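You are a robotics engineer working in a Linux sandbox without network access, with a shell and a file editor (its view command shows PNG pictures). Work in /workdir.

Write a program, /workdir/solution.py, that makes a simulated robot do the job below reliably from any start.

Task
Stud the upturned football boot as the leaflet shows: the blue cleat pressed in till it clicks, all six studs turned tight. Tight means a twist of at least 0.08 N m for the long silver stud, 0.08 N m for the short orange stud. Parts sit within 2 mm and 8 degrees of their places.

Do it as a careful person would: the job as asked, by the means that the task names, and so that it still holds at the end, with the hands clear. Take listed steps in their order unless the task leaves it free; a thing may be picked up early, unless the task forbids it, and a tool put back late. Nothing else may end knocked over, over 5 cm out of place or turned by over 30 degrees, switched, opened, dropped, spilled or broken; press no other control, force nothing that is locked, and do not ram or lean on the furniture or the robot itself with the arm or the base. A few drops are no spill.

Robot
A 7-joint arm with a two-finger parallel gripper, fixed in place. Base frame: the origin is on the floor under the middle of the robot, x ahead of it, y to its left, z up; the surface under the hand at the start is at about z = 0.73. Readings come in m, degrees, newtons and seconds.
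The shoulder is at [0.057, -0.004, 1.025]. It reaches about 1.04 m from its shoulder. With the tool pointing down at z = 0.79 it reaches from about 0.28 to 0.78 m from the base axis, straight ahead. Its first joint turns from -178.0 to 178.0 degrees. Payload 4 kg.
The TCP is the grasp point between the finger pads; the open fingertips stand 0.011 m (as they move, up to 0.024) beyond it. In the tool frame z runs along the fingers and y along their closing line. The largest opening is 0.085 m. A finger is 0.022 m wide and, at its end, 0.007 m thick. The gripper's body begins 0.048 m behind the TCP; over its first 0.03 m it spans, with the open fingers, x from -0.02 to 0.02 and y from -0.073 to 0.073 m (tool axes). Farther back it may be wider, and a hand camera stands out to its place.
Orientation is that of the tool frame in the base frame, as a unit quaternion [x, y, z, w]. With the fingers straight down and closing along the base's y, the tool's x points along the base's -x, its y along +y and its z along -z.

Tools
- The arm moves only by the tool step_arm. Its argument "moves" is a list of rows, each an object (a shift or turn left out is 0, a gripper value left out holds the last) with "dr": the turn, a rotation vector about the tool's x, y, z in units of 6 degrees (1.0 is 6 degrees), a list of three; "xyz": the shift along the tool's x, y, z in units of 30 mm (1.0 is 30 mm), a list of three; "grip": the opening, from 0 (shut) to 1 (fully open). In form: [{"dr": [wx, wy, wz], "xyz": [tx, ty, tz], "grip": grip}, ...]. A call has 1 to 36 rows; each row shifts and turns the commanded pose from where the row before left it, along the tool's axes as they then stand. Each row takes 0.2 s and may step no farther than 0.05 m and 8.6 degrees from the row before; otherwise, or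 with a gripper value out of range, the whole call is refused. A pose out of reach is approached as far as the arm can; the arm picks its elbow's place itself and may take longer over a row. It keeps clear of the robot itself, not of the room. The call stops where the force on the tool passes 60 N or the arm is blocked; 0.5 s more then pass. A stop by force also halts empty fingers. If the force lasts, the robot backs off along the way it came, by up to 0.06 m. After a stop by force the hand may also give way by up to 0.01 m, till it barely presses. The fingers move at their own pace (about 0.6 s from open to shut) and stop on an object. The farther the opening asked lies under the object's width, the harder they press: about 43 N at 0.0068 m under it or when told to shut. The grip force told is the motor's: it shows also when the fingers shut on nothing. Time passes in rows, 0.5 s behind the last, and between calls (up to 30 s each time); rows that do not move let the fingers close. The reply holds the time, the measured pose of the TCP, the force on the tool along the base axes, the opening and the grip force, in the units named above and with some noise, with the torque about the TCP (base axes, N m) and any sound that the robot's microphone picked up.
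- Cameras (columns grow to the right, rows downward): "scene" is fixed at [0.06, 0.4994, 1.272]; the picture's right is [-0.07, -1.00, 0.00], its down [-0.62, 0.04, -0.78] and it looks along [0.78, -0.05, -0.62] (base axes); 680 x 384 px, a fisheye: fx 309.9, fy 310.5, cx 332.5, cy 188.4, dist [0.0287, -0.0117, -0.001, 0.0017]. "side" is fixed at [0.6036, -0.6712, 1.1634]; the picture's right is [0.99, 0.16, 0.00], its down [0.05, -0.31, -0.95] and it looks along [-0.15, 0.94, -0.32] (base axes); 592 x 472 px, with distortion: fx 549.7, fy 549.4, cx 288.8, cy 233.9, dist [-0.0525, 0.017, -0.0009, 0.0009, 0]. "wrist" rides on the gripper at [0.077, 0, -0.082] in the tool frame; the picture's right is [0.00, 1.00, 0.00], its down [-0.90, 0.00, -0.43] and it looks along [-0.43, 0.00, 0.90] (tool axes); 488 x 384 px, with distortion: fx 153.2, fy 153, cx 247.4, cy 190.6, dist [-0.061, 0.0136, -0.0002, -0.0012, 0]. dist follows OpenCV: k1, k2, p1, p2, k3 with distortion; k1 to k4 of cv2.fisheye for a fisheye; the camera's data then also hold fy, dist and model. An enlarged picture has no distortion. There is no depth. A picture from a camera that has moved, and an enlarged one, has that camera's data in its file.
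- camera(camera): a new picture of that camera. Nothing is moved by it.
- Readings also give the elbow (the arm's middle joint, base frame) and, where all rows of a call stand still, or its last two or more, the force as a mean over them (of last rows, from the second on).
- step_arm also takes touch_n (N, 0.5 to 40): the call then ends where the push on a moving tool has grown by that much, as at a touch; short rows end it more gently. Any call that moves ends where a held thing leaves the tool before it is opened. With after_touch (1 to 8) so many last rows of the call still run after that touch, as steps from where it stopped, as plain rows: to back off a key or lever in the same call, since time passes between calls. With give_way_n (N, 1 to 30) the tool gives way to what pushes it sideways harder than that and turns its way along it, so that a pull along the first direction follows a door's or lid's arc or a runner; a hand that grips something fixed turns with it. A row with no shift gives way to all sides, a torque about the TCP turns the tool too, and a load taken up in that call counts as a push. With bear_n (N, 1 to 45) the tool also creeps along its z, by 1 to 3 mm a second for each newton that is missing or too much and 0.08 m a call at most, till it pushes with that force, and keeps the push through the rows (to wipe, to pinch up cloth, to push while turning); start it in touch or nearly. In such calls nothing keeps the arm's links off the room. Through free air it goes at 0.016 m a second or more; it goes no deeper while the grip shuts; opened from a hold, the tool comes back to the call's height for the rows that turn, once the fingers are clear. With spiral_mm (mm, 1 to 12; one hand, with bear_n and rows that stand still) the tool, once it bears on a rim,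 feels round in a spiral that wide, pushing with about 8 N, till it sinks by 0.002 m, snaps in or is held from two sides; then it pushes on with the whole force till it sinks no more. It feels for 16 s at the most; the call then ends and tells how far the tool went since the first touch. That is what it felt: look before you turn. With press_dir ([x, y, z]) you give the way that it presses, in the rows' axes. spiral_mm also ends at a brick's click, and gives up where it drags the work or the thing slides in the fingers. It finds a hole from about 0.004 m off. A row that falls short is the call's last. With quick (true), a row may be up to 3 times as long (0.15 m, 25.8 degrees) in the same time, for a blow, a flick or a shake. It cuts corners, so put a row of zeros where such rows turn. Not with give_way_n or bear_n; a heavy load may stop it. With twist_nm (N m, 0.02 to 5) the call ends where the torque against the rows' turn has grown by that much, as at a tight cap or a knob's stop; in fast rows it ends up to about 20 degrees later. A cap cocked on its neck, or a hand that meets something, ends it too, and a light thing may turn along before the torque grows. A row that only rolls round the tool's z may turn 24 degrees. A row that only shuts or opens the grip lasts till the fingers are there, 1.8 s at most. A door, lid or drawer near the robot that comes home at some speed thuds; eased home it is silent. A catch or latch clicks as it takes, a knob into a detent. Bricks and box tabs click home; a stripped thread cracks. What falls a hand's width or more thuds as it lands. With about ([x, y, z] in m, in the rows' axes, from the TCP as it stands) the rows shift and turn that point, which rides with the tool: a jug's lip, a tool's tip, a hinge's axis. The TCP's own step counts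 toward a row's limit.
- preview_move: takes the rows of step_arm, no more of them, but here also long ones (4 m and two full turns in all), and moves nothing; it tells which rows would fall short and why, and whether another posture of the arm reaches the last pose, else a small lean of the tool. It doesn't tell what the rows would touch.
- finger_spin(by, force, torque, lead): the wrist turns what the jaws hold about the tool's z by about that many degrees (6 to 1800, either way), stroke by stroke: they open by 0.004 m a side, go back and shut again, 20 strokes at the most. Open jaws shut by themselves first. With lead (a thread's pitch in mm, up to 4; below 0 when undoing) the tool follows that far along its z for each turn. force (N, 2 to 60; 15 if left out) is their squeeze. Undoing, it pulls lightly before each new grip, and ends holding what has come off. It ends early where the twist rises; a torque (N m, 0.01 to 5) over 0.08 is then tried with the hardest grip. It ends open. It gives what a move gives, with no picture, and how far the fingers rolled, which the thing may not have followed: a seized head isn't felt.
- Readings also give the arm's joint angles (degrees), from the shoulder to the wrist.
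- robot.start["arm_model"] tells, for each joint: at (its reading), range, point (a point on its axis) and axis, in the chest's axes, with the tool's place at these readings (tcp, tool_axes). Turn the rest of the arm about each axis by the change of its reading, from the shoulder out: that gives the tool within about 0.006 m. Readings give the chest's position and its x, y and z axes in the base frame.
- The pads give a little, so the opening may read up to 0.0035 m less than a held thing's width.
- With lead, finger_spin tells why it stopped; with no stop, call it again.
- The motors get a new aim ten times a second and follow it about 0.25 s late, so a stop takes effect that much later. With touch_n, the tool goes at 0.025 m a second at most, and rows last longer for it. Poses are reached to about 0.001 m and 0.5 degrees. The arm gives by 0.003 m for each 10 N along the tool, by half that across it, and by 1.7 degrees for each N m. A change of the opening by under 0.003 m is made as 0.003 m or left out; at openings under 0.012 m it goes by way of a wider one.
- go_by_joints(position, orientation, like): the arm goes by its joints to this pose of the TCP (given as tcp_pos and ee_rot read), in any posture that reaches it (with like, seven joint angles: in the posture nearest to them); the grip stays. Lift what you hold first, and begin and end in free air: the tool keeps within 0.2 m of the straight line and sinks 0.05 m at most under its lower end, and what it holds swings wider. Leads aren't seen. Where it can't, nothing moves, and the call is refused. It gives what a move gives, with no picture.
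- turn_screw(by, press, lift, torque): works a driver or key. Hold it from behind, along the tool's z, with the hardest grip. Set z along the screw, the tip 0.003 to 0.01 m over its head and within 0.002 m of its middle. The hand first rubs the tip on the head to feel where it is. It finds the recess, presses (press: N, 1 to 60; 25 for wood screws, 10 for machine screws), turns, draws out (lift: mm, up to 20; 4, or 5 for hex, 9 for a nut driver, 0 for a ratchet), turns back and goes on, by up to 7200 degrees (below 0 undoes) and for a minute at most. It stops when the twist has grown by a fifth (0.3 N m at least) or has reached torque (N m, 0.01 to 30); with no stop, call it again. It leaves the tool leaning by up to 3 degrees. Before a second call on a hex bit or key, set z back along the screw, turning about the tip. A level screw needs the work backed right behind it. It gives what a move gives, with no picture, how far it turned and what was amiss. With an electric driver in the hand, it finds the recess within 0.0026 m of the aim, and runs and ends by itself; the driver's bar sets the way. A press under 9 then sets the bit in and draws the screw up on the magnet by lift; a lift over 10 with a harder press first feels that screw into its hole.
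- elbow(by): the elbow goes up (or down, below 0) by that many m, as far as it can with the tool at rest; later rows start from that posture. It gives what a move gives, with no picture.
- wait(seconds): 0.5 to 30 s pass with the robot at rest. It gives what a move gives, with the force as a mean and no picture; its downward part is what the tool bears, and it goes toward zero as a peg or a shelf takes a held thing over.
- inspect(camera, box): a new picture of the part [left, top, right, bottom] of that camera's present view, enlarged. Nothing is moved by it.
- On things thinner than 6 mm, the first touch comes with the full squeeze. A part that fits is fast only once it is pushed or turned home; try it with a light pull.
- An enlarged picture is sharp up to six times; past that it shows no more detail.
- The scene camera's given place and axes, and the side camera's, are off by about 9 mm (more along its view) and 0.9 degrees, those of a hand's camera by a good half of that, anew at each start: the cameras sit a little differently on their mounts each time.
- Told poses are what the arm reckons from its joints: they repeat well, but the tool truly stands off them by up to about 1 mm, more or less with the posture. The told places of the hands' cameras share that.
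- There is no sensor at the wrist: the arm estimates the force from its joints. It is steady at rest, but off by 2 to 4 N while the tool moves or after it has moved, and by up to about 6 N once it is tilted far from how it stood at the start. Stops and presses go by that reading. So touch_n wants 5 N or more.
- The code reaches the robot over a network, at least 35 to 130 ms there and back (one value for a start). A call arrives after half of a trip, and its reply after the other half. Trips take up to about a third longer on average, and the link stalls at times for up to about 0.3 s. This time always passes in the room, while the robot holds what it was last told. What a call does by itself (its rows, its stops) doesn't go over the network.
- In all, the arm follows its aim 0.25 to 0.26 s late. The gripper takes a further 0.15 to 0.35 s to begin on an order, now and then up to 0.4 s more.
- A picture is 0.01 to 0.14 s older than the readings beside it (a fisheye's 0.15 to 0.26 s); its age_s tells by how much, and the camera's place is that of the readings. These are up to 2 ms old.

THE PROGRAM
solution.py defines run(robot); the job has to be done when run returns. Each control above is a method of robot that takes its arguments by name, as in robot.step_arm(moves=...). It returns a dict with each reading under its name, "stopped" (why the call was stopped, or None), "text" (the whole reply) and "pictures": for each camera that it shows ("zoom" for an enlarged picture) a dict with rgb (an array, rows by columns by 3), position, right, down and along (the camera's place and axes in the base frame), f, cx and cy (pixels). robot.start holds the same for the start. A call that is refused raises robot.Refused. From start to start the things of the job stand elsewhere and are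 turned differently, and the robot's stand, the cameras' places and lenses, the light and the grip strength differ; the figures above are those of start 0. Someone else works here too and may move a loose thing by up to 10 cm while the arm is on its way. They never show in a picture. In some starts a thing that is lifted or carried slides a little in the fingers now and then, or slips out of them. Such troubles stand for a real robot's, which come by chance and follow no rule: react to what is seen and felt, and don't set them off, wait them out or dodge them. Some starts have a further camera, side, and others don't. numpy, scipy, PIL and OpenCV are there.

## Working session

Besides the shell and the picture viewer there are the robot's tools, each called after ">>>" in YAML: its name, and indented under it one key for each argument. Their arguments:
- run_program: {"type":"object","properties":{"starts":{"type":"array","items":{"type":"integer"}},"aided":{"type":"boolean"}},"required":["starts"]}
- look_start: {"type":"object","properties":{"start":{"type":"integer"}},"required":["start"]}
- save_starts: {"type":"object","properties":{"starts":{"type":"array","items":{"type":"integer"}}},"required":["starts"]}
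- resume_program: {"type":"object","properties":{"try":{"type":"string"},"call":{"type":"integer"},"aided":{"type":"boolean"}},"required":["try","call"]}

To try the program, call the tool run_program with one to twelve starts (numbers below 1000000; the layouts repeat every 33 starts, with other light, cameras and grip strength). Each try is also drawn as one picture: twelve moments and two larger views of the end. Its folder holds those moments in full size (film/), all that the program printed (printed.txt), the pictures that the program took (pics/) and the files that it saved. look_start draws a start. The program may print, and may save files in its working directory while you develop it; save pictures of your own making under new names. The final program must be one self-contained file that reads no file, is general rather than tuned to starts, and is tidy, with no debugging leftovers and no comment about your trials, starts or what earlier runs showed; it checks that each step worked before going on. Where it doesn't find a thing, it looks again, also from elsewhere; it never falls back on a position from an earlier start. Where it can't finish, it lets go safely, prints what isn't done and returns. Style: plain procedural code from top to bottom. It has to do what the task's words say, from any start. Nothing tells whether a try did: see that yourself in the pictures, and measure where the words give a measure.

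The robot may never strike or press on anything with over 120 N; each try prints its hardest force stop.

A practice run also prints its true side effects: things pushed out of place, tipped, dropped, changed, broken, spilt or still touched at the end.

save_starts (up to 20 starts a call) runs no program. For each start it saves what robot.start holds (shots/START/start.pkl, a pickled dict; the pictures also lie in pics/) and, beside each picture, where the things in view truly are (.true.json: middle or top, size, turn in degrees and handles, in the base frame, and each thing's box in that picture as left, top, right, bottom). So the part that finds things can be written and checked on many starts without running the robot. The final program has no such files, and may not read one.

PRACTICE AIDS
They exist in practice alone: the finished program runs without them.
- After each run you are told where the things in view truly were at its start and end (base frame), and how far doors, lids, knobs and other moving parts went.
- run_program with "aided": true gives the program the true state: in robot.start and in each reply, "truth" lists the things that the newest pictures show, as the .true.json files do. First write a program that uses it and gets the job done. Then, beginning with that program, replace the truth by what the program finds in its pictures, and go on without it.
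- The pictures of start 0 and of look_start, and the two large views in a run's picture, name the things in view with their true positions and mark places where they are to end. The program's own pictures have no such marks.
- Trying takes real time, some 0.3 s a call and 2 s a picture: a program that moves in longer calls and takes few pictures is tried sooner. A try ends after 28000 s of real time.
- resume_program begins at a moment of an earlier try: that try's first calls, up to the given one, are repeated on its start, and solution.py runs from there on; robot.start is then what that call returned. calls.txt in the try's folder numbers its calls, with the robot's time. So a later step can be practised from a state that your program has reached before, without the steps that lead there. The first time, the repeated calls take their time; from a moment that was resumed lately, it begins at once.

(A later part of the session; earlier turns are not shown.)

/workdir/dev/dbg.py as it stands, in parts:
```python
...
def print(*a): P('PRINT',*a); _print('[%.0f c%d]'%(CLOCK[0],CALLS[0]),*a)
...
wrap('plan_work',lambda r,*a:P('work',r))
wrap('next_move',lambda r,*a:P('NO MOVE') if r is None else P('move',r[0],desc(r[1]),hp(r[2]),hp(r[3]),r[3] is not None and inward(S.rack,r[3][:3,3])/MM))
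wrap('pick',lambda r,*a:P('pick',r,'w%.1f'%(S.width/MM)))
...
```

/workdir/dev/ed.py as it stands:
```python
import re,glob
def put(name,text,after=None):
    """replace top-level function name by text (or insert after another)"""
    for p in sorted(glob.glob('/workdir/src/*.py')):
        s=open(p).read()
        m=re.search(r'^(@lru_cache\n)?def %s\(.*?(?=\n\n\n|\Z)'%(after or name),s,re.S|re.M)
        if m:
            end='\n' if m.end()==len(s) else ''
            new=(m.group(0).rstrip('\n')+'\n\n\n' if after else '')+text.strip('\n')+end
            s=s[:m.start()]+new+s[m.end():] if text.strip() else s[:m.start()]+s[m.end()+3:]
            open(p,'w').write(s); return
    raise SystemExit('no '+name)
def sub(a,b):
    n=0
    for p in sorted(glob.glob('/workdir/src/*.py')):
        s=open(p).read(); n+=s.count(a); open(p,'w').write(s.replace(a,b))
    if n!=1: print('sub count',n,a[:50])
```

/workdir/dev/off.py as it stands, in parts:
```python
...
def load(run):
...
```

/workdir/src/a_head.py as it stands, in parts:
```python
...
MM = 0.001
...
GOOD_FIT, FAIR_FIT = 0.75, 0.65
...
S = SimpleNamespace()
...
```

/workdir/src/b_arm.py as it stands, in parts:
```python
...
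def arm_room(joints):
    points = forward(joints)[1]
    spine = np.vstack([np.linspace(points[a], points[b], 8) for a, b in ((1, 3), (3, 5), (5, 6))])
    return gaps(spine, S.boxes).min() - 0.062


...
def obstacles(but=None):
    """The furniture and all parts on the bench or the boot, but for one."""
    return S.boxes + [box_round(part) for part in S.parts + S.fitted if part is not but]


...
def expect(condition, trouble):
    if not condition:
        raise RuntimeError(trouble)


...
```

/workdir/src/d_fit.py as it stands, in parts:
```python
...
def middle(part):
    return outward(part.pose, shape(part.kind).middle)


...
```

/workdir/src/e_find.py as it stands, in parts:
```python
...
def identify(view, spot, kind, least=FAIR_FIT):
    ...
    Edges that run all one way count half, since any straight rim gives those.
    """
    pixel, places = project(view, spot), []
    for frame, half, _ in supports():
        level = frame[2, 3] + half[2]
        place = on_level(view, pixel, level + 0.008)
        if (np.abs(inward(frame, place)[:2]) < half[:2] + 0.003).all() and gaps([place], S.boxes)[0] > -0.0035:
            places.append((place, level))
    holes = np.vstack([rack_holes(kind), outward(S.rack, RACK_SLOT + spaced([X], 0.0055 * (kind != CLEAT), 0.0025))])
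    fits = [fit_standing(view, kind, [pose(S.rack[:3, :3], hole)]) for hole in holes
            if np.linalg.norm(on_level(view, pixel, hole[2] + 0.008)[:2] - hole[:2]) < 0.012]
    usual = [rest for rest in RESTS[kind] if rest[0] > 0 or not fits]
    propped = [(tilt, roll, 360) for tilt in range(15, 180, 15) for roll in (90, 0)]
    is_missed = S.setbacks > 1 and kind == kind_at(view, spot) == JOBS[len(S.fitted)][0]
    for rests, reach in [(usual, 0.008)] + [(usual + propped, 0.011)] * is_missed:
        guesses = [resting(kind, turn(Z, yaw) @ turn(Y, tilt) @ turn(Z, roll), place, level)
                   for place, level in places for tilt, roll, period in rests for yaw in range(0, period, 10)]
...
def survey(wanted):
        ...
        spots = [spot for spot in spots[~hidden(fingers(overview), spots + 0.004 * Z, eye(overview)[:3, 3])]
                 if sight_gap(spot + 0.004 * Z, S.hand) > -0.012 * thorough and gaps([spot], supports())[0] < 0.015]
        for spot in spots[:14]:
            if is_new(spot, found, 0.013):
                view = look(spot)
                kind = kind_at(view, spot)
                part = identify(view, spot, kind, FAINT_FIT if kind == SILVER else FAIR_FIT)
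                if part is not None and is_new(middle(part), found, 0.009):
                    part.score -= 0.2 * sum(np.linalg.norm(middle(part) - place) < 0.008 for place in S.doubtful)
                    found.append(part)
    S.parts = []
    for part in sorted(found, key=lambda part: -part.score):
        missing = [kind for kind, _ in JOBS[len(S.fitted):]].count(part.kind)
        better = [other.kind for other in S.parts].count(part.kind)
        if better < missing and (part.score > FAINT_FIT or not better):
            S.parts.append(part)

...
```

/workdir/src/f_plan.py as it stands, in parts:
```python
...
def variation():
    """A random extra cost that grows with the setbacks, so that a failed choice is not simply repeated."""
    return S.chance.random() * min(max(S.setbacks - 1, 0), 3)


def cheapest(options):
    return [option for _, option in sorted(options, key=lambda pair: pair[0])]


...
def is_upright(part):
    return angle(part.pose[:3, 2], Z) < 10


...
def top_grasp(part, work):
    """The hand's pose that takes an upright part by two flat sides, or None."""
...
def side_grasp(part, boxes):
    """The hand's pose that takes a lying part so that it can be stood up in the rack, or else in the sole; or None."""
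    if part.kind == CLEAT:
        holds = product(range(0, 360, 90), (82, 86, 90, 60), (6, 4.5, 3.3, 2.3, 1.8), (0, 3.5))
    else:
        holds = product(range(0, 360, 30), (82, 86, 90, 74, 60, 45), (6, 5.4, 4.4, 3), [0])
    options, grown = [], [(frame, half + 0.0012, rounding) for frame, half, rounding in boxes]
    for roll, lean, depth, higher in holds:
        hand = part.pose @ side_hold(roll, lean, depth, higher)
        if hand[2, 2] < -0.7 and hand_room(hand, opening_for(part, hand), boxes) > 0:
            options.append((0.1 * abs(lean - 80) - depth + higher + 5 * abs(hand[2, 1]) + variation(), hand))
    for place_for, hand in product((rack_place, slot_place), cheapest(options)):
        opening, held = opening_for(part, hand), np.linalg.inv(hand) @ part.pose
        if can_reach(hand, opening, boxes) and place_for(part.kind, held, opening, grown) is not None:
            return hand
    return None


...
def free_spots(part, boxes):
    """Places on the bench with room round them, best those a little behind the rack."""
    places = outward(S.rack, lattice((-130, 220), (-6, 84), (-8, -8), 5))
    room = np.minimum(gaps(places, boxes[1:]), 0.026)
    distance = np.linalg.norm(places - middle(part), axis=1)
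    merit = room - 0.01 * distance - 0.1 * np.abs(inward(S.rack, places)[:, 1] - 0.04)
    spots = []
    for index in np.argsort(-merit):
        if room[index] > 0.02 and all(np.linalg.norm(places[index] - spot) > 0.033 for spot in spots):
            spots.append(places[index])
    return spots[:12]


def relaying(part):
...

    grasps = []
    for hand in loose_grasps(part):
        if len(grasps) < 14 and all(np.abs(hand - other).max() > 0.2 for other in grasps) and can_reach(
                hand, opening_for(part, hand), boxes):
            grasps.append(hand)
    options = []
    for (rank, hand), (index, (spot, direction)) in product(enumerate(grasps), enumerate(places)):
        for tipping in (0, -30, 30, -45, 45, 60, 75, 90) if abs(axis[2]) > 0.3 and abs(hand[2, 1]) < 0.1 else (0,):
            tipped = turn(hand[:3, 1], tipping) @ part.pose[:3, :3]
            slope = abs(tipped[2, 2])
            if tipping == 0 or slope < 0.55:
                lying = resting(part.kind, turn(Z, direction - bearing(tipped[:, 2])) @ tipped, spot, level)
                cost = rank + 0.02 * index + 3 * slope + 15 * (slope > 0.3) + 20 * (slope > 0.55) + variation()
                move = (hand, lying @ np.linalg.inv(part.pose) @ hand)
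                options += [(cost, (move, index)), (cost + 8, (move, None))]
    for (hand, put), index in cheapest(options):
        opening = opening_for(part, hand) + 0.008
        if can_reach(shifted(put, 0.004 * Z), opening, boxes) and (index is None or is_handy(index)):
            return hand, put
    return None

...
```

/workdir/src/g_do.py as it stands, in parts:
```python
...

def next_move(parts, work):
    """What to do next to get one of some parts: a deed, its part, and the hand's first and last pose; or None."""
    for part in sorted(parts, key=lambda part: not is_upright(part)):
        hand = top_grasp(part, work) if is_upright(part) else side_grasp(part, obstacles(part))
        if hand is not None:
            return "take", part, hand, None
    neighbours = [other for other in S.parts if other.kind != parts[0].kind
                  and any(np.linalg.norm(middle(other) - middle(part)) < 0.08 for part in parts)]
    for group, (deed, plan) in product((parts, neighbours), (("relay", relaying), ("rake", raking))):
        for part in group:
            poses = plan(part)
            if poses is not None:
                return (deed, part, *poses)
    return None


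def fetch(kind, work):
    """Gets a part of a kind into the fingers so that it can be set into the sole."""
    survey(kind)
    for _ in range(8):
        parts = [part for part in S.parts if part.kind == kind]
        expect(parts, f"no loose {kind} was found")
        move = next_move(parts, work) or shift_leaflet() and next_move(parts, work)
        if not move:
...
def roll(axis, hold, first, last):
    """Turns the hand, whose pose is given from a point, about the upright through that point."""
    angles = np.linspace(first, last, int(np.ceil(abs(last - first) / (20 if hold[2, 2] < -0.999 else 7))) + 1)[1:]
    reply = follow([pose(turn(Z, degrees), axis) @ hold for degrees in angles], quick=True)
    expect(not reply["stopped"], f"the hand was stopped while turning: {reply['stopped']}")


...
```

```bash
cd /workdir && cp -r src /tmp/src_049 && cat > /tmp/e.py <<'EOF'
exec(open('/workdir/dev/ed.py').read())
sub("(6, 5.4, 4.4, 3), [0])","(6, 5.4, 4.4, 3.7), [0])")
sub("for tipping in (0, -30, 30, -45, 45, 60, 75, 90) if abs(axis[2]) > 0.3 and abs(hand[2, 1]) < 0.1 else (0,):","for tipping in range(-45, 91, 15) if abs(axis[2]) > 0.2 and abs(hand[2, 1]) < 0.1 else [0]:")
sub("cost = rank + 0.02 * index + 3 * slope + 15 * (slope > 0.3) + 20 * (slope > 0.55) + variation()","cost = rank + 0.02 * index + 3 * slope + (slope > [0.2, 0.3, 0.55]) @ [7, 8, 20] + variation()")
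put('doubts','''
def doubts(place, within=0.008):
    """How often the hand has failed at a part near a place."""
    return sum(np.linalg.norm(place - other) < within for other in S.doubtful)
''',after='rack_holes')
sub("part.score -= 0.2 * sum(np.linalg.norm(middle(part) - place) < 0.008 for place in S.doubtful)","part.score -= 0.2 * max(doubts(middle(part)) - (part.score > GOOD_FIT), 0)")
sub('''        if room[index] > 0.02 and all(np.linalg.norm(places[index] - spot) > 0.033 for spot in spots):
            spots.append(places[index])
''','''        is_apart = all(np.linalg.norm(places[index] - spot) > 0.033 for spot in spots)
        if room[index] > 0.02 and is_apart and not doubts(places[index], 0.012):
            spots.append(places[index])
''')
put('next_move','''
def next_move(parts, work):
    """What to do next to get one of some parts: a deed, its part, and the hand's first and last pose; or None.

    A part that the hand has failed at is laid elsewhere first, and after further failures pushed there.
    """
    def taking(part):
        hand = top_grasp(part, work) if is_upright(part) else side_grasp(part, obstacles(part))
        return None if hand is None else (hand, None)

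    plans = [("take", taking), ("relay", relaying), ("rake", raking)]
    neighbours = [other for other in S.parts if other.kind != parts[0].kind
                  and any(np.linalg.norm(middle(other) - middle(part)) < 0.08 for part in parts)]
    options = [((np.inf, rank), (*plans[rank], other)) for rank in (1, 2) for other in neighbours]
    for part, rank in product(parts, range(len(plans))):
        failures = doubts(middle(part))
        options.append(((failures, (rank - failures) % len(plans), not is_upright(part)), (*plans[rank], part)))
    for deed, plan, part in cheapest(options):
        poses = plan(part)
        if poses is not None:
            return (deed, part, *poses)
    return None
''')
sub('''    expect(not reply["stopped"], f"the hand was stopped while turning: {reply['stopped']}")
''','''    stopped = reply["stopped"]
    expect(not stopped or "left the tool" in stopped, f"the hand was stopped while turning: {stopped}")
''')
sub('''    """Turns the hand, whose pose is given from a point, about the upright through that point."""''','''    """Turns the hand, whose pose is given from a point, about the upright through that point.

    A stud that leaves the tool is no trouble here: a tight one does so as the fingers slip round it.
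    """''')
EOF
python3 /tmp/e.py; awk 'length>120 {print FILENAME":"FNR}' src/*.py
cat > dev/k1.py <<'EOF'
__name__='x'
exec(open('/workdir/dev/f1.py').read())
V=load('049_start117'); v=V[34]
print(v.rgb[100:170:4,245].astype(int).tolist())
L=pickle.load(open('/workdir/runs/049_start123/log.pkl','rb'))
T=L['turns']
for i,t in enumerate(T):
    if t[0] in (3,5) and (i+14>len(T) or T[i+14][0]!=t[0]): print(t[0],np.round(t[1]),t[4],t[5],t[7][1][2],round(t[8]))
for f in sorted(glob.glob('/workdir/runs/049*/log.pkl')):
    L=pickle.load(open(f,'rb')); vars(S).update(L['S']); print(f[-16:-8],[round(min([arm_room(t[9]) for t in L['turns'] if t[0]==k],default=1)/MM) for k in range(1,7)],[round(max([abs(t[9][2]) for t in L['turns'] if t[0]==k],default=1)) for k in range(1,7)])
EOF
python3 dev/k1.py; grep -h '\] ran' runs/049_start123/trace.txt | cut -d'|' -f3- | tr '\n' ';'
```

```text
[[48, 38, 21], [40, 32, 19], [23, 18, 9], [14, 10, 5], [0, 0, 0], [3, 1, 0], [8, 5, 1], [11, 6, 3], [10, 5, 2], [10, 7, 3], [11, 8, 4], [11, 8, 4], [10, 5, 6], [9, 11, 22], [12, 31, 66], [19, 50, 105], [61, 92, 161], [47, 89, 166]]
3 [-40. -60.] 0.016 18.7 -0.03 1542
3 [-60   0] 0.0253 0.0 0.1 1546
3 [  0. -20.] 0.016 18.6 0.17 1548
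3 [-20. -40.] 0.016 18.9 0.07 1549
3 [-40. -60.] 0.016 18.2 -0.03 1550
3 [-60   0] 0.0253 0.0 0.02 1554
3 [  0. -20.] 0.016 18.4 -0.04 1557
3 [-20. -40.] 0.016 18.3 -0.04 1558
3 [-40. -60.] 0.016 18.8 -0.03 1559
3 [-60   0] 0.0253 0.0 0.0 1564
3 [  0. -20.] 0.0173 18.5 0.1 1568
3 [  0. -20.] 0.0168 18.2 0.13 1583
3 [  0. -20.] 0.0168 17.3 0.36 1601
3 [  0. -20.] 0.0173 17.2 -0.01 1619
5 [-60   0] 0.0253 0.0 -0.06 2381
5 [  0. -20.] 0.016 18.7 0.09 2383
5 [-20. -40.] 0.016 18.6 0.05 2385
5 [-40. -60.] 0.016 18.8 0.01 2386
5 [-60   0] 0.0253 0.1 0.02 2389
5 [  0. -20.] 0.016 18.9 0.02 2392
5 [-20. -40.] 0.016 19.1 0.05 2394
5 [-40. -60.] 0.016 18.7 0.08 2395
5 [-60   0] 0.0253 0.0 0.14 2398
5 [  0. -20.] 0.016 18.7 0.01 2401
5 [-20. -40.] 0.016 18.3 0.07 2402
5 [-40. -60.] 0.016 18.4 -0.02 2403
5 [-60   0] 0.0253 0.0 0.21 2407
5 [  0. -20.] 0.0173 19.3 0.23 2429
start116 [21, 42, 13, 71, 22, 69] [44, 84, 45, 74, 40, 72]
start117 [1000, 1000, 1000, 1000, 1000, 1000] [1, 1, 1, 1, 1, 1]
start118 [56, 79, 14, 72, 23, 71] [31, 21, 53, 72, 42, 75]
start119 [22, 44, 13, 72, 23, 70] [45, 78, 45, 83, 43, 72]
start120 [22, 60, 14, 72, 33, 76] [43, 76, 32, 62, 26, 16]
start121 [21, 1000, 1000, 1000, 1000, 1000] [43, 1, 1, 1, 1, 1]
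start122 [21, 35, 13, 72, 23, 70] [45, 79, 44, 78, 44, 81]
start123 [21, 56, 13, 71, 33, 75] [43, 69, 33, 62, 25, 17]
start124 [1000, 1000, 1000, 1000, 1000, 1000] [1, 1, 1, 1, 1, 1]
start125 [49, 23, 14, 72, 24, 71] [29, 84, 43, 76, 40, 72]
start126 [58, 74, 56, 73, 24, 71] [27, 19, 32, 69, 42, 68]
start127 [22, 52, 14, 72, 5, 70] [45, 78, 42, 75, 18, 65]
c589|v148] ran 2120 total 2180;c599|v149] ran 20 total 2200;c868|v173] ran 2060 total 2180;c878|v174] ran 20 total 2200;c1175|v187] ran 2120 total 2180;c1217|v192] ran 20 total 2240;c1457|v209] ran 2060 total 2180;c1467|v210] ran 20 total 2200;c1800|v230] ran 20 total 2181;c2128|v247] ran 2121 total 2181;c2138|v248] ran 15 total 2196;
```

```bash
cd /workdir && ls && ls src dev && wc -l src/*.py && cat dev/mk.sh
```

```text
dev
mont.py
pics
runs
shots
solution.py
src
start0
v
dev:
cov.py
cov2.py
dbg.py
ed.py
f1.py
f2.py
f3.py
final_v1.txt
geo.pkl
geo.py
geo2.py
geo3.py
geo4.pkl
geo4.py
h1.py
h2.py
h3.py
h4.py
h5.py
h6.py
h7.py
h8.py
h9.py
k1.py
kin0.py
l1.py
l2.py
lib0.py
man0.py
mk.sh
o1.py
o2.py
o3.py
off.py
r1.py
r10.py
r11.py
r2.py
r3.py
r4.py
r5.py
r6.py
r7.py
r8.py
r9.py
racks.pkl
racks.py
rs.py
s1.py
s2.py
s3.py
s4.py
s5.py
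s6.py
s7.py
s8.py
s9.py
sim.py
t1.py
t2.py
t3.py
t4.py
t5.py
t6.py
t7.py
t8.py
tr.sh
v1.py
w1.py
w2.py
x19.py

src:
a_head.py
b_arm.py
c_eye.py
d_fit.py
e_find.py
f_plan.py
g_do.py
  117 src/a_head.py
  295 src/b_arm.py
  218 src/c_eye.py
  167 src/d_fit.py
  127 src/e_find.py
  252 src/f_plan.py
  451 src/g_do.py
 1627 total
#!/bin/sh
cd /workdir; cat src/*.py dev/dbg.py > solution.py; printf '%s\n' "$@" >> solution.py; python3 -m pyflakes solution.py 2>/dev/null | head; python3 -c "import ast;ast.parse(open('solution.py').read())"
```

```bash
cd /workdir && cat src/*.py | head -700
```

```text
"""Studs an upturned football boot: the cleat, then the heel studs, then the forefoot studs.

The parts lie loose on the bench. Each is first stood up in the wooden rack, then taken from above
and fitted. Only the hand's camera is used; its mount is measured on the holes of rack and sole.
Lengths are in m and angles in degrees. A pose is a 4 x 4 matrix in the base frame; a pose of the
hand has its origin midway between the ends of the nearly shut fingers.
"""
from functools import lru_cache
from heapq import heappop, heappush
from itertools import product
from types import SimpleNamespace

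import cv2
import numpy as np
from scipy.optimize import least_squares
from scipy.spatial import ConvexHull
from scipy.spatial.transform import Rotation

MM = 0.001
X, Y, Z = np.eye(3)
BENCH_Z = 0.73
FULL_OPENING = 0.085
FINGER_END = 0.0243
LEAFLET_LEAN = 29

# The rack's frame: on its top, x towards the slot, y towards the boot.
RACK_HEIGHT = 0.016
RACK_HOLES = np.array([[-0.138 + 0.046 * k, 0, 0] for k in range(6)])
RACK_SLOT = np.array([0.138, 0, 0])
RACK_HOLE_RADIUS = 0.0031

# The boot's frame: on the sole, x towards the toe. The first two sockets are the heel's.
SOLE_HEIGHT = 0.133
SOCKETS = np.array([[-92.7, 21.5, 0], [-92.7, -21.5, 0], [26.65, 29.9, 0], [26.65, -28.1, 0],
                    [92.9, 20.4, 0], [92.9, -26.6, 0]]) * MM
SOLE_SLOT = np.array([58.4, -0.9, 0]) * MM
SOCKET_RADIUS = 0.0049          # with its brass rim

CLEAT, SILVER, ORANGE = "blue cleat", "long silver stud", "short orange stud"
DOMES = {SILVER: [(7.7, 8.6), (6.6, 14.3), (5.3, 17.8), (4, 19)], ORANGE: [(7.6, 8.6), (6.35, 11.35), (4.1, 14)]}

# The ways in which a part can rest: tilt of its axis, roll about it, and the turn after which it looks the same.
RESTS = {CLEAT: [(90, 90, 360), (90, 0, 360), (180, 0, 180), (56, 90, 360), (0, 0, 180)],
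         SILVER: [(90, 90, 360), (104, 90, 360), (180, 0, 60), (44, 90, 360), (0, 0, 60)],
         ORANGE: [(90, 90, 360), (122, 90, 360), (180, 0, 60), (44, 90, 360), (0, 0, 60)]}

WAIST = 0.0045 * Z              # where the fingers hold a part
JOBS = [(CLEAT, SOLE_SLOT)] + list(zip([SILVER] * 2 + [ORANGE] * 4, SOCKETS))
THREAD_PITCH = 0.0008
THREAD_TURN = (1500, 2900)      # the least and the most that a stud takes from the mouth of its socket to its seat
LIGHT_GRIP = 0.0135             # with this grip, a twist of about 0.2 N m makes a stud's corners pry the fingers open
RISE = 0.035                    # how far over a part the hand's short way down to it begins
RAKE_OPENING = 0.004
GOOD_FIT, FAIR_FIT = 0.75, 0.65
FAINT_FIT = 0.53                # enough for a silver stud from afar, whose faces mirror the bench
ATTEMPTS = 12

S = SimpleNamespace()


# ---------------------------------------------------------------- poses

def unit(vector):
    return vector / np.maximum(np.linalg.norm(vector, axis=-1, keepdims=True), 1e-12)


def turn(axis, degrees):
    return cv2.Rodrigues(np.asarray(axis, float) * np.radians(degrees))[0]


def pose(rotation=np.eye(3), place=(0, 0, 0)):
    result = np.eye(4)
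    result[:3, :3], result[:3, 3] = rotation, place
    return result


def shifted(frame, by):
    return pose(frame[:3, :3], frame[:3, 3] + by)


def outward(frame, points):
    """Points given in a frame, as seen from outside it."""
    return np.asarray(points) @ frame[:3, :3].T + frame[:3, 3]


def inward(frame, points):
    return (np.asarray(points) - frame[:3, 3]) @ frame[:3, :3]


def bearing(vector):
    return np.degrees(np.arctan2(vector[1], vector[0]))


def wrapped(degrees, period=360):
    return (degrees + period / 2) % period - period / 2


def angle(a, b):
    return np.degrees(np.arccos(np.clip(unit(a) @ unit(b), -1, 1)))


def turn_between(a, b):
    """The rotation vector from pose a to pose b, in the axes of a."""
    return Rotation.from_matrix(a[:3, :3].T @ b[:3, :3]).as_rotvec(degrees=True)


def blend(a, b, share):
    return pose(a[:3, :3] @ turn(turn_between(a, b), share), a[:3, 3] + share * (b[:3, 3] - a[:3, 3]))


def pointing(heading, pitch=0):
    """Fingers down, the camera's side towards heading; pitch swings the fingertips that way."""
    return turn(Z, heading) @ np.diag([1.0, -1, -1]) @ turn(Y, pitch)


def heading_of(hand):
    return bearing(np.cross(Z, hand[:3, 1]))


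# ---------------------------------------------------------------- kinematics

def forward(joints):
    """The hand's pose and each joint's point and axis."""
    frame, points, axes = S.arm.chest, [], []
    for point, axis, change in zip(S.arm.points, S.arm.axes, joints - S.arm.at):
        points.append(outward(frame, point))
        axes.append(frame[:3, :3] @ axis)
        rotation = turn(axis, change)
        frame = frame @ pose(rotation, point - rotation @ point)
    return frame @ S.arm.hand, np.array(points), np.array(axes)


def solve_joints(goal, joints):
    """Joint angles for a pose, from a first guess, with the elbow kept up; None if out of reach."""
    stiffness = np.array([0.01, 0.01, 1, 0.01, 0.06, 0.01, 0.01])
    eased = np.array([0, 0, 1, 0, 1, 0, 0])
    for step in range(30):
        hand, points, axes = forward(joints)
        miss = np.r_[goal[:3, 3] - hand[:3, 3], 0.3 * hand[:3, :3] @ np.radians(turn_between(hand, goal))]
        if step > 12 and np.linalg.norm(miss) < 0.0003:
            return joints
        jacobian = np.c_[np.cross(axes, hand[:3, 3] - points), 0.3 * axes].T * np.pi / 180
        give = jacobian.T / stiffness[:, None]
        relax = -0.4 * eased * joints * (step < 12)
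        change = relax + give @ np.linalg.solve(jacobian @ give + 1e-7 * np.eye(6), miss - jacobian @ relax)
        joints = np.clip(joints + change * min(1, 25 / (np.abs(change).max() + 1e-9)), *S.arm.limits)
    return None


def is_sound(joints):
    """Whether a posture has the elbow up, play in the wrist and the arm's links off the room."""
    return joints is not None and (np.abs(joints[2::2]) < [55, 125, 166]).all() and arm_room(joints) > 0


def posture(goal):
    """A sound posture for a pose, or None."""
    wrist = goal[:3, 3] - S.arm.hand_length * goal[:3, 2] - S.arm.shoulder
    if np.hypot(*wrist[:2]) < 0.16 or np.linalg.norm(wrist) > 0.735:
        return None
    roll = wrapped(heading_of(goal) - bearing(wrist))
    found = [solve_joints(goal, np.array([bearing(wrist), 40, 0, 90, 0, bend, roll])) for bend in (50, -40)]
    return min(filter(is_sound, found), key=lambda joints: abs(joints[4]) + 0.7 * abs(joints[6]), default=None)


# ---------------------------------------------------------------- room

def block(frame, xs, ys, zs, rounding=0):
    """A box given by its spans in a frame, in mm: its own frame, its half sizes and the radius of its upright edges."""
    spans = np.array([xs, ys, zs]) * MM
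    return frame @ pose(place=spans.mean(1)), np.ptp(spans, axis=1) / 2, rounding * MM


def robot_stand():
    return [block(pose(), (-160, 175), (-160, 235), (0, 745)), block(pose(), (-125, -35), (115, 205), (700, 1600))]


def supports():
    """Boxes on whose tops a part can lie, the bench first."""
    return [block(S.rack, (-660, 800), (-61, 280), (-76, -16)),
            block(S.rack, (-162, 162), (-17.5, 17.5), (-30, 0)),
            block(S.boot, (-135, 135), (-55, 55), (-150, -121)),                    # the plate under the boot
            block(S.boot, (-134, 50), (-40, 40), (-50, 0), 38),                     # heel
            block(S.boot, (-20, 134), (-51, 50), (-50, 0), 49)]                     # forefoot


def furniture():
    """Boxes round the bench and all that stands on and near it."""
    if S.leaflet is None:
        leaflet = [block(S.rack, (-650, -130), (-60, 265), (-20, 260))]
    else:
        leaflet = [block(S.leaflet, (-430, 3), (-4, 8), (-3, 310)),                 # sheet
                   block(S.leaflet, (-430, -70), (0, 170), (0, 310)),               # brace
                   block(S.leaflet @ pose(turn(X, LEAFLET_LEAN)), (-430, 2), (0, 195), (-20, 2))]
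    return supports() + robot_stand() + leaflet + [
        block(S.boot, (-132, 75), (-33, 33), (-90, -50), 33),                       # collar and laces
        block(S.boot, (-110, -40), (-30, 30), (-123, -90), 30),                     # post
        block(S.boot, (-40, -22), (-46, 53), (-123, 5)),                            # strap
        block(S.rack, (-900, 900), (265, 400), (-60, 900)),                         # wall
        block(S.rack, (258, 322), (5, 150), (-30, 12)),                             # block of heel tips
        block(S.rack, (345, 600), (5, 265), (-30, 160)),                            # shoes on their stand
        block(S.rack, (-1200, -650), (-90, 280), (-700, 1200))]                     # shelves


def gaps(points, boxes):
    """Each point's distance from the nearest box; below 0 inside one."""
    def beyond(a, b):
        return np.sqrt(np.maximum(a, 0) ** 2 + np.maximum(b, 0) ** 2) + np.minimum(np.maximum(a, b), 0)

    points, nearest = np.transpose(points), 1.0
    for frame, half, rounding in boxes:
        x, y, z = np.abs(frame[:3, :3].T @ (points - frame[:3, 3:])) - half[:, None]
        nearest = np.minimum(nearest, beyond(beyond(x + rounding, y + rounding) - rounding, z))
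    return nearest


def lattice(xs, ys, zs, pitch):
    """Points that fill a box given in mm."""
    ticks = [np.linspace(a, b, int(np.ceil((b - a) / pitch)) + 1) for a, b in (xs, ys, zs)]
    return np.array(list(product(*ticks))) * MM


def hand_shape(opening):
    """Points on the hand at an opening, and the room that each wants round it."""
    key = round(opening / MM)
    if key not in S.hand_shapes:
        y = key / 2
        end = np.sqrt(57.5 ** 2 - (y - 5.5) ** 2) - 57.4
        finger = [(lattice((-11, 11), (y, y + 7), (end - 18, 0), 4), 0.5),
                  (lattice((-7, 7), (y + 7, y + 12), (end - 20, end - 4), 5), 0.5),
                  (lattice((-11, 11), (y, y + 14), (end - 39, end - 18), 8), 1.5),
                  (lattice((-19, 19), (y, y + 15), (end - 58, end - 39), 12), 2),
                  (lattice((-14, 14), (y + 15, y + 31), (end - 58, end - 44), 12), 2),
                  (lattice((-20, 20), (0, 24 + 0.6 * y), (-125, -58), 14), 2.5),
                  (lattice((-9, 9), (30, 50 + 0.55 * y), (-80, -63), 14), 2),
                  (lattice((-14, 14), (30, 61 + 0.3 * y), (-112, -80), 14), 2.5)]
        ring = np.array([turn(Z, a) @ X for a in range(0, 360, 20)])
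        pieces = finger + [(points * [1, -1, 1], room) for points, room in finger] + [
            (np.vstack([(ring * (39 if z > -160 else 46) + z * Z) * MM for z in range(-118, -300, -18)]), 4),
            (lattice((-56, -30), (-17, 17), (-145, -100), 15), 4),                  # box opposite the camera
            (lattice((66, 103), (-15, 15), (-138, -98), 15), 5),                    # camera
            (lattice((40, 66), (-8, 8), (-150, -120), 15), 5),                      # its bracket
            (lattice((40, 80), (-46, 46), (-192, -162), 16), 4)]                    # housing on the wrist
        S.hand_shapes[key] = (np.vstack([points for points, _ in pieces]),
                              np.concatenate([np.full(len(points), room * MM) for points, room in pieces]))
    return S.hand_shapes[key]


def hand_room(hand, opening, boxes):
    points, wanted = hand_shape(opening)
    return (gaps(outward(hand, points), boxes) - wanted).min()


def arm_room(joints):
    points = forward(joints)[1]
    spine = np.vstack([np.linspace(points[a], points[b], 8) for a, b in ((1, 3), (3, 5), (5, 6))])
    return gaps(spine, S.boxes).min() - 0.062


def box_round(part):
    return pose(part.pose[:3, :3], middle(part)), np.ptp(shape(part.kind).corners, axis=0) / 2, 0.002


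def obstacles(but=None):
    """The furniture and all parts on the bench or the boot, but for one."""
    return S.boxes + [box_round(part) for part in S.parts + S.fitted if part is not but]


# ---------------------------------------------------------------- moving

def expect(condition, trouble):
    if not condition:
        raise RuntimeError(trouble)


def note(reply):
    """Takes the readings over from a reply."""
    S.hand = pose(Rotation.from_quat(reply["ee_rot"]).as_matrix(), reply["tcp_pos"]) @ pose(place=FINGER_END * Z)
    S.joints, S.width, S.squeeze = np.array(reply["joint angles"]), reply["width"], reply["finger_force"]
    heard = reply["text"].partition("heard:")[2].split("\n")[0]
    S.clicked = S.clicked or "snap" in heard or "click" in heard
    if reply["stopped"] or np.linalg.norm(S.hand[:3, 3] - S.aim[:3, 3]) > 0.02:
        S.aim = S.hand
    return reply


def rest():
    return note(S.robot.step_arm(moves=[{}]))


def grip(opening):
    return note(S.robot.step_arm(moves=[{"grip": float(opening / FULL_OPENING)}]))


def follow(way, **options):
    """Moves the hand through some poses, a row to each. Rows count to 0.1 mm and 0.01 degrees."""
    tool, rows = S.aim @ pose(place=-FINGER_END * Z), []
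    for hand in way:
        shift, rotation = inward(tool, outward(hand, -FINGER_END * Z)).round(4), turn_between(tool, hand).round(2)
        rows.append({"xyz": (shift / 0.03).tolist(), "dr": (rotation / 6).tolist()})
        tool = tool @ pose(turn(rotation, 1), shift)
    reply = S.robot.step_arm(moves=rows, **options)
    S.aim = tool @ pose(place=FINGER_END * Z)
    return note(reply)


def slide(goal, stride=0.015, **options):
    """Moves the hand along a straight line."""
    count = int(np.clip(np.ceil(max(np.linalg.norm(goal[:3, 3] - S.aim[:3, 3]) / stride,
                                    np.linalg.norm(turn_between(S.aim, goal)) / 8)), 1, 36))
    return follow([blend(S.aim, goal, (k + 1) / count) for k in range(count)], **options)


def settle(goal, within=0.0004):
    """Slides to a pose in free air and takes out what the arm misses it by, as long as that helps."""
    slide(goal, 0.008)
    corrected = 0
    for _ in range(5):
        miss = goal[:3, 3] - S.hand[:3, 3]
        corrected += 0.7 * miss
        if np.linalg.norm(miss * [1, 1, 0.5]) < within or np.linalg.norm(corrected) > 0.004:
            break
        S.aim = shifted(S.aim, -0.7 * miss)
        slide(goal)


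def swing(goal, first, last):
    """Swings from one posture to another, in legs so short that the tool neither sags nor strays far."""
    tool = np.array([outward(forward(joints)[0], -FINGER_END * Z) for joints in np.linspace(first, last, 9)])
    line, reply = np.linspace(tool[0], tool[-1], 9), None
    if tool[:, 2].min() > line[:, 2].min() - 0.025 and np.linalg.norm(tool - line, axis=1).max() < 0.1:
        try:
            reply = S.robot.go_by_joints(position=outward(goal, -FINGER_END * Z).tolist(), like=last.tolist(),
                                         orientation=Rotation.from_matrix(goal[:3, :3]).as_quat().tolist())
            S.aim = goal
            note(reply)
        except S.robot.Refused:
            reply = slide(goal) if swing_length(first, last) < 0.1 else None
    if reply is None:
        halfway = (first + last) / 2
< truncated lines 340-397 >
...if way[-1] in reached or not swing_is_clear(*postures[way[-2:]], boxes):
            continue
        if way[-1] == len(poses) - 1:
            return [(poses[b], postures[a], postures[b]) for a, b in zip(way[1:], way[2:])]
        reached.add(way[-1])
        for stop, more in enumerate(costs[way[-1]]):
            heappush(queue, (cost + more + 1.5 * costs[stop, -1], cost + more, way + [stop]))
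    return None


def travel(goal):
    """Goes to a pose round the obstacles; tells whether there was a way."""
    way = route(goal)
    for leg in way or []:
        swing(*leg)
    return way is not None


# ---------------------------------------------------------------- pictures

def told_frame(picture):
    axes = np.array([picture["right"], picture["down"], picture["along"]]).T
    return pose(Rotation.from_matrix(axes).as_matrix(), picture["position"])


def enlarge(pixel, times):
    """An enlarged picture of the hand camera's view round a pixel."""
    size = np.array(S.lens["rgb"].shape[1::-1])
    half = size / times / 2
    pixel = np.clip(pixel, half, size - half)
    picture = S.robot.inspect(camera="wrist", box=np.r_[pixel - half, pixel + half].tolist())["pictures"]["zoom"]
    return SimpleNamespace(rgb=np.asarray(picture["rgb"], np.float32), told=told_frame(picture), f=picture["f"],
                           centre=np.array([picture["cx"], picture["cy"]]) - 0.5, hand=S.hand, width=S.width)


def look(point, times=6):
    """An enlarged picture round a point of the room."""
    lens = S.lens
    matrix = np.array([[lens["f"], 0, lens["cx"]], [0, lens.get("fy", lens["f"]), lens["cy"]], [0, 0, 1]])
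    ray = inward(S.hand @ S.mount @ S.mount_error, point)
    pixel = cv2.projectPoints(ray[None], np.zeros(3), np.zeros(3), matrix, np.array(lens.get("dist", np.zeros(5))))[0]
    return enlarge(pixel.ravel(), times)


def eye(view):
    return view.told @ S.mount_error


def project(view, points):
    rays = inward(eye(view), points)
    return rays[..., :2] / np.maximum(rays[..., 2:], 0.01) * view.f * S.focal_error + view.centre


def on_level(view, pixels, z):
    """Where the rays through pixels meet the level z."""
    flat = (np.asarray(pixels) - view.centre) / (view.f * S.focal_error)
    camera = eye(view)
    rays = np.concatenate([flat, np.ones_like(flat[..., :1])], -1) @ camera[:3, :3].T
    return camera[:3, 3] + rays * (z - camera[2, 3]) / np.minimum(rays[..., 2:], -0.05)


def sample(image, pixels, border=cv2.BORDER_REPLICATE):
    return cv2.remap(image, np.clip(pixels, -9999, 9999).astype(np.float32), None, cv2.INTER_LINEAR, borderMode=border)


def in_picture(view, pixels, rim=3):
    return np.all((pixels > rim) & (pixels < np.array(view.rgb.shape[1::-1]) - 1 - rim), axis=-1)


def viewpoint(point, heading, pitch, distance, above=0):
    """The hand's pose that has a point at a distance from the camera, by an angle above its axis."""
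    camera = pose(pointing(heading, pitch)) @ S.mount @ S.mount_error
    return pose(pointing(heading, pitch), point - outward(camera, distance * turn(X, above) @ Z))


# ---------------------------------------------------------------- rack, boot and the camera's mount

def dark_spots(view, middle, reach, radius, pitch):
    """Middles of the round dark holes in a level square round a point, the clearest first."""
    rim = int(round(1.55 * radius / pitch))
    ticks = np.arange(-int(reach / pitch) - rim, int(reach / pitch) + rim + 1) * pitch
    places = middle + ticks[None, :, None] * X + ticks[:, None, None] * Y
    pixels = project(view, places)
    flat = sample(np.ascontiguousarray(view.rgb[..., 2]), pixels)
    disc = np.clip(np.hypot(*np.mgrid[-rim:rim + 1, -rim:rim + 1]) - radius / pitch + 0.5, 0, 1).astype(np.float32)
    likeness = cv2.matchTemplate(flat, disc, cv2.TM_CCOEFF_NORMED)
    inside, around = (cv2.matchTemplate(flat, mask / mask.sum(), cv2.TM_CCORR) for mask in (1 - disc, disc))
    seen = cv2.erode(in_picture(view, pixels).astype(np.uint8), np.ones_like(disc, np.uint8))[rim:-rim, rim:-rim]
    peaks = ((likeness == cv2.dilate(likeness, np.ones_like(disc, np.uint8))) & (likeness > 0.76)
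             & (inside < 0.75 * around) & (around > 30) & (seen > 0))
    spots = []
    for row, column in sorted(np.argwhere(peaks[1:-1, 1:-1]) + 1, key=lambda at: -likeness[tuple(at)]):
        lines = np.array([likeness[row, column - 1:column + 2], likeness[row - 1:row + 2, column]])
        offset = (lines[:, 2] - lines[:, 0]) / (2 * lines @ [-1, 2, -1] + 1e-9)
        spots.append(places[row + rim, column + rim] + np.r_[offset, 0] * pitch)
    return spots


def hole_near(view, place, radius, reach=0.004):
    spots = dark_spots(view, place, reach, radius, 0.0002)
    return spots[0] if spots else None


def match_holes(spots, pattern):
    """The level frame in which all holes of a pattern fall on spots, or None."""
    spots, best, least = np.reshape(spots, (-1, 3)), None, 0.0035
    span = pattern[-1] - pattern[0]
    scales = np.linalg.norm(spots[:, None] - spots, axis=2) / np.linalg.norm(span)
    for first, last in np.argwhere(np.abs(scales - 1) < 0.07):
        rotation = turn(Z, bearing(spots[last] - spots[first]) - bearing(span))
        holes = spots[first] + scales[first, last] * (pattern - pattern[0]) @ rotation.T
        miss = np.linalg.norm(holes[:, None] - spots, axis=2).min(1)
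        if np.sort(miss)[-1] < least:
            best, least = pose(rotation, holes.mean(0) - rotation @ pattern.mean(0)), np.sort(miss)[-1]
    return best


def find_boot():
    """Searches the bench from above, from several places if need be, for the six sockets of the sole."""
    slide(shifted(S.aim, max(0, BENCH_Z + 0.38 - S.aim[2, 3]) * Z), 0.03)
    first = np.clip(bearing(S.hand[:3, 3] - S.arm.shoulder), -30, 30)
    size = np.array(S.lens["rgb"].shape[1::-1])
    for heading, reach in ((first, 0.39), (0, 0.42), (-45, 0.40), (45, 0.40), (-20, 0.46), (20, 0.46)):
        place = S.arm.shoulder * (X + Y) + reach * turn(Z, heading) @ X + (BENCH_Z + 0.38) * Z
        goal = pose(pointing(heading, 30), place)
        joints = posture(goal)
        if joints is None:
            continue
        swing(goal, S.joints, joints)
        spots = []
        for tile in product((0.5, 0.3, 0.7, 0.12, 0.88), (0.3, 0.5, 0.12)):
            view = enlarge(size * tile, 3.5)
            middle = on_level(view, size / 2, BENCH_Z + SOLE_HEIGHT)
            spots += dark_spots(view, middle, 0.3, SOCKET_RADIUS, 0.0008)[:40]
            boot = match_holes(spots, SOCKETS)
            if boot is not None:
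                return boot
    return None


def fit_mount(views, reach):
    """Fits the camera's mount and the places of rack and boot to the holes in the pictures.

    Tells how many holes of the rack and of the boot agree with the fit.
    """
    found = []
    for view, (index, (frame, holes, radius)) in product(views, enumerate(
            ((S.rack, RACK_HOLES, RACK_HOLE_RADIUS), (S.boot, SOCKETS, SOCKET_RADIUS)))):
        for hole in holes[in_picture(view, project(view, outward(frame, holes)))]:
            spot = hole_near(view, outward(frame, hole), radius, reach)
            if spot is not None:
                found.append((view, index, hole, project(view, spot), np.linalg.norm(spot - eye(view)[:3, 3]) / view.f))
    if not found:
        return 0, 0

    def misses(values):
        S.mount_error, S.focal_error = pose(turn(values[3:6], 1), values[:3] * MM), 1 + values[6] / 100
        S.rack, S.boot = frames = [pose(turn(Z, v[3]), v[:3] * MM) for v in (values[7:11], values[11:])]
        seen = [(project(view, outward(frames[index], hole)) - pixel) * scale / MM
                for view, index, hole, pixel, scale in found]
        expected = [(S.rack[2, 3] - BENCH_Z - RACK_HEIGHT) / 0.001,
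                    (S.boot[2, 3] - S.rack[2, 3] - SOLE_HEIGHT + RACK_HEIGHT) / 0.005]
        return np.concatenate(seen + [values[:7] / [20, 20, 20, 2, 2, 2, 1], expected])

    start = np.r_[S.mount_error[:3, 3] / MM, turn_between(pose(), S.mount_error), 100 * (S.focal_error - 1),
                  S.rack[:3, 3] / MM, bearing(S.rack[:3, 0]), S.boot[:3, 3] / MM, bearing(S.boot[:3, 0])]
    left = misses(least_squares(misses, start, loss="soft_l1", f_scale=0.5, max_nfev=60).x)
    agree = np.linalg.norm(left[:2 * len(found)].reshape(-1, 2), axis=1) < 1
    return np.bincount([entry[1] for entry in found], agree, 2)


def find_leaflet():
    """Finds the leaning leaflet by its pale rim; its frame is at the lower corner next to the boot."""
    view = look(outward(S.rack, [-0.23, 0.05, 0.02]), 2)
    paleness = np.log(cv2.GaussianBlur(view.rgb[..., 2], None, 1) + 12)
    along = np.arange(0.01, 0.26, 0.01)[:, None]
    inner, outer = (np.vstack([-along * X + gap * Z, along * Z - gap * X]) for gap in (0.003, -0.003))
    places = outward(S.rack, [-0.2, 0.03, 0.002 - RACK_HEIGHT] + spaced([X, Y], 0.12, 0.003))
    best, found = 0.55, S.leaflet
    for yaw in range(-12, 13):
        rotation = S.rack[:3, :3] @ turn(Z, yaw) @ turn(X, -LEAFLET_LEAN)
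        pixels = [project(view, places[:, None] + rim @ rotation.T) for rim in (inner, outer)]
        steps = np.tanh((sample(paleness, pixels[0]) - sample(paleness, pixels[1])) / 0.3) * in_picture(view, pixels[1])
        scores = np.sqrt(np.maximum(steps.reshape(len(places), 2, -1).mean(2), 0).prod(1))
        if scores.max() > best:
            best, found = scores.max(), pose(rotation, places[scores.argmax()])
    if S.leaflet is None or np.linalg.norm((found - S.leaflet)[:3, 3]) > 0.008:
        S.leaflet = found
    S.boxes = furniture()


def measure_bench():
    """Finds boot, rack and leaflet, and measures them and the camera's mount from several sides."""
    S.boot = find_boot()
    expect(S.boot is not None, "the boot was not found")
    S.rack = S.boot @ pose(place=[0, -0.158, RACK_HEIGHT - SOLE_HEIGHT])
    S.boxes, views = furniture(), []
    for x, y, heading, pitch, distance in ((0, 0.07, 90, 25, 0.38), (0, 0.06, 0, 20, 0.37), (-0.02, 0.05, -75, 5, 0.36),
                                           (-0.03, 0, -60, 0, 0.2), (0, 0, 20, 15, 0.19), (0.05, 0, 100, 40, 0.2)):
        aim = outward(S.rack, [x, y, 0])
        if not any(travel(viewpoint(aim, bearing(S.rack[:3, 0]) + heading + other, pitch, distance, 5))
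                   for other in (0, 25, -25, -70)):
            continue
        rest()
        if y > 0:
            views += [look(outward(frame, [along, 0, 0]), times) for frame, along, times in (
                (S.rack, -0.09, 5), (S.rack, 0.05, 5), (S.boot, -0.09, 5), (S.boot, 0.06, 4))]
        else:
            views.append(look(aim, 2.6))
        fit_mount(views, 0.016)
        if S.leaflet is None:
            find_leaflet()
    expect(min(fit_mount(views, 0.003)) >= 8, "the holes of the rack and the boot could not be measured")
    S.boxes = furniture()


def set_up(robot):
    start = robot.start
    model = start["arm_model"]
    vars(S).clear()
    S.robot, S.aim, S.held, S.hand_shapes, S.clicked = robot, pose(), None, {}, False
    S.parts, S.fitted, S.doubtful = [], [], []
    note(start)
    S.lens = start["pictures"]["wrist"]
    S.mount, S.mount_error, S.focal_error = np.linalg.inv(S.hand) @ told_frame(S.lens), pose(), 1.0
    S.arm = SimpleNamespace(
        chest=pose(np.array(start["chest axes"]).T, start["chest position"]), at=np.array(model["at"]),
        points=np.array(model["point"]), axes=unit(np.array(model["axis"])),
        limits=(np.array(model["range"]) + [4, -4]).T,
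        hand=pose(np.array(model["tool_axes"]).T, model["tcp"]) @ pose(place=FINGER_END * Z))
    S.arm.shoulder = outward(S.arm.chest, S.arm.points[0] * (X + Y) + S.arm.points[1] * Z)
    S.arm.hand_length = np.linalg.norm(S.arm.hand[:3, 3] - S.arm.points[5])
    S.boxes, S.leaflet, S.leaflet_shifted = robot_stand(), None, False
    S.setbacks, S.chance = 0, np.random.default_rng(0)


# ---------------------------------------------------------------- the parts' shapes and their poses in a picture

def lathed(profile, corners=20):
    return np.array([turn(Z, 360 * k / corners) @ [r, 0, z] for r, z in profile for k in range(corners)]) * MM


def mirrored(corners):
    return np.array([np.multiply(corner, (x, y, 1)) for corner in corners for x in (-1, 1) for y in (-1, 1)]) * MM


@lru_cache
def shape(kind):
    """A part as convex solids, with its edges cut into short bits.

    The origin is the middle of the face that seats on the sole; the thread or tang points along -z.
    """
    if kind == CLEAT:
        post = lathed([(1.35, 0), (2.73, 0.57), (3.3, 1.95), (3.3, 10), (2.73, 11.38), (1.35, 11.95)], 16)
        solids = [mirrored([(7.05, 1.65, 0), (7.05, 1.65, -5), (5.9, 0.7, -7)]),
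                  (mirrored([(6.82, 2.52, 0)])[:, None] + post).reshape(-1, 3)]
    else:
        thread, hexagon = lathed([(2.35, 0), (2.35, -5.4), (1.8, -6)]), lathed([(9.24, 0), (9.24, 8.6)], 6)
        solids = [thread, hexagon, lathed(DOMES[kind])]
    hulls, bits = [ConvexHull(solid) for solid in solids], []
    for hull in hulls:
        for (face, corner), other in np.ndenumerate(hull.neighbors):
            normals = hull.equations[[face, other], :3]
            if face < other and normals[0] @ normals[1] < 0.9999:
                a, b = hull.points[np.delete(hull.simplices[face], corner)]
                count = int(np.linalg.norm(b - a) / 0.0015) + 1
                bits += [[a + (b - a) * (k + 0.5) / count, (b - a) / count, *normals] for k in range(count)]
    solids = [hull.points[hull.vertices] for hull in hulls]
    corners = np.vstack(solids)
    return SimpleNamespace(solids=solids, corners=corners, middle=(corners.min(0) + corners.max(0)) / 2,
                           bits=np.array(bits), planes=[np.unique(hull.equations.round(6), axis=0) for hull in hulls])


def middle(part):
    return outward(part.pose, shape(part.kind).middle)


def resting(kind, rotation, place, level):
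    """The pose of a part that lies on a level with its middle over a place."""
    origin = place - rotation @ shape(kind).middle
    return pose(rotation, np.r_[origin[:2], level - (shape(kind).corners @ rotation[2]).min()])


def behind(planes, points, camera):
    """Which points a convex solid hides from the camera."""
    height, rate = points @ planes[:, :3].T + planes[:, 3] + 0.0001, (camera - points) @ planes[:, :3].T + 1e-12
    crossing = -height / rate
    return np.where(rate < 0, crossing, 0).max(1, initial=0) < np.where(rate > 0, crossing, 1).min(1, initial=1)


def hidden(boxes, points, camera):
    result = np.zeros(len(points), bool)
    for frame, half, _ in boxes:
        planes = np.c_[np.r_[np.eye(3), -np.eye(3)], -np.r_[half, half]]
        result |= behind(planes, inward(frame, points), inward(frame, camera))
    return result


def fingers(view):
    y = view.width / 2 / MM + 0.7
    return [block(view.hand, (-11.5, 11.5), ys, (-70, 0.5)) for ys in ((y, y + 15), (-y - 15, -y))]


def is_sunk(points):
```

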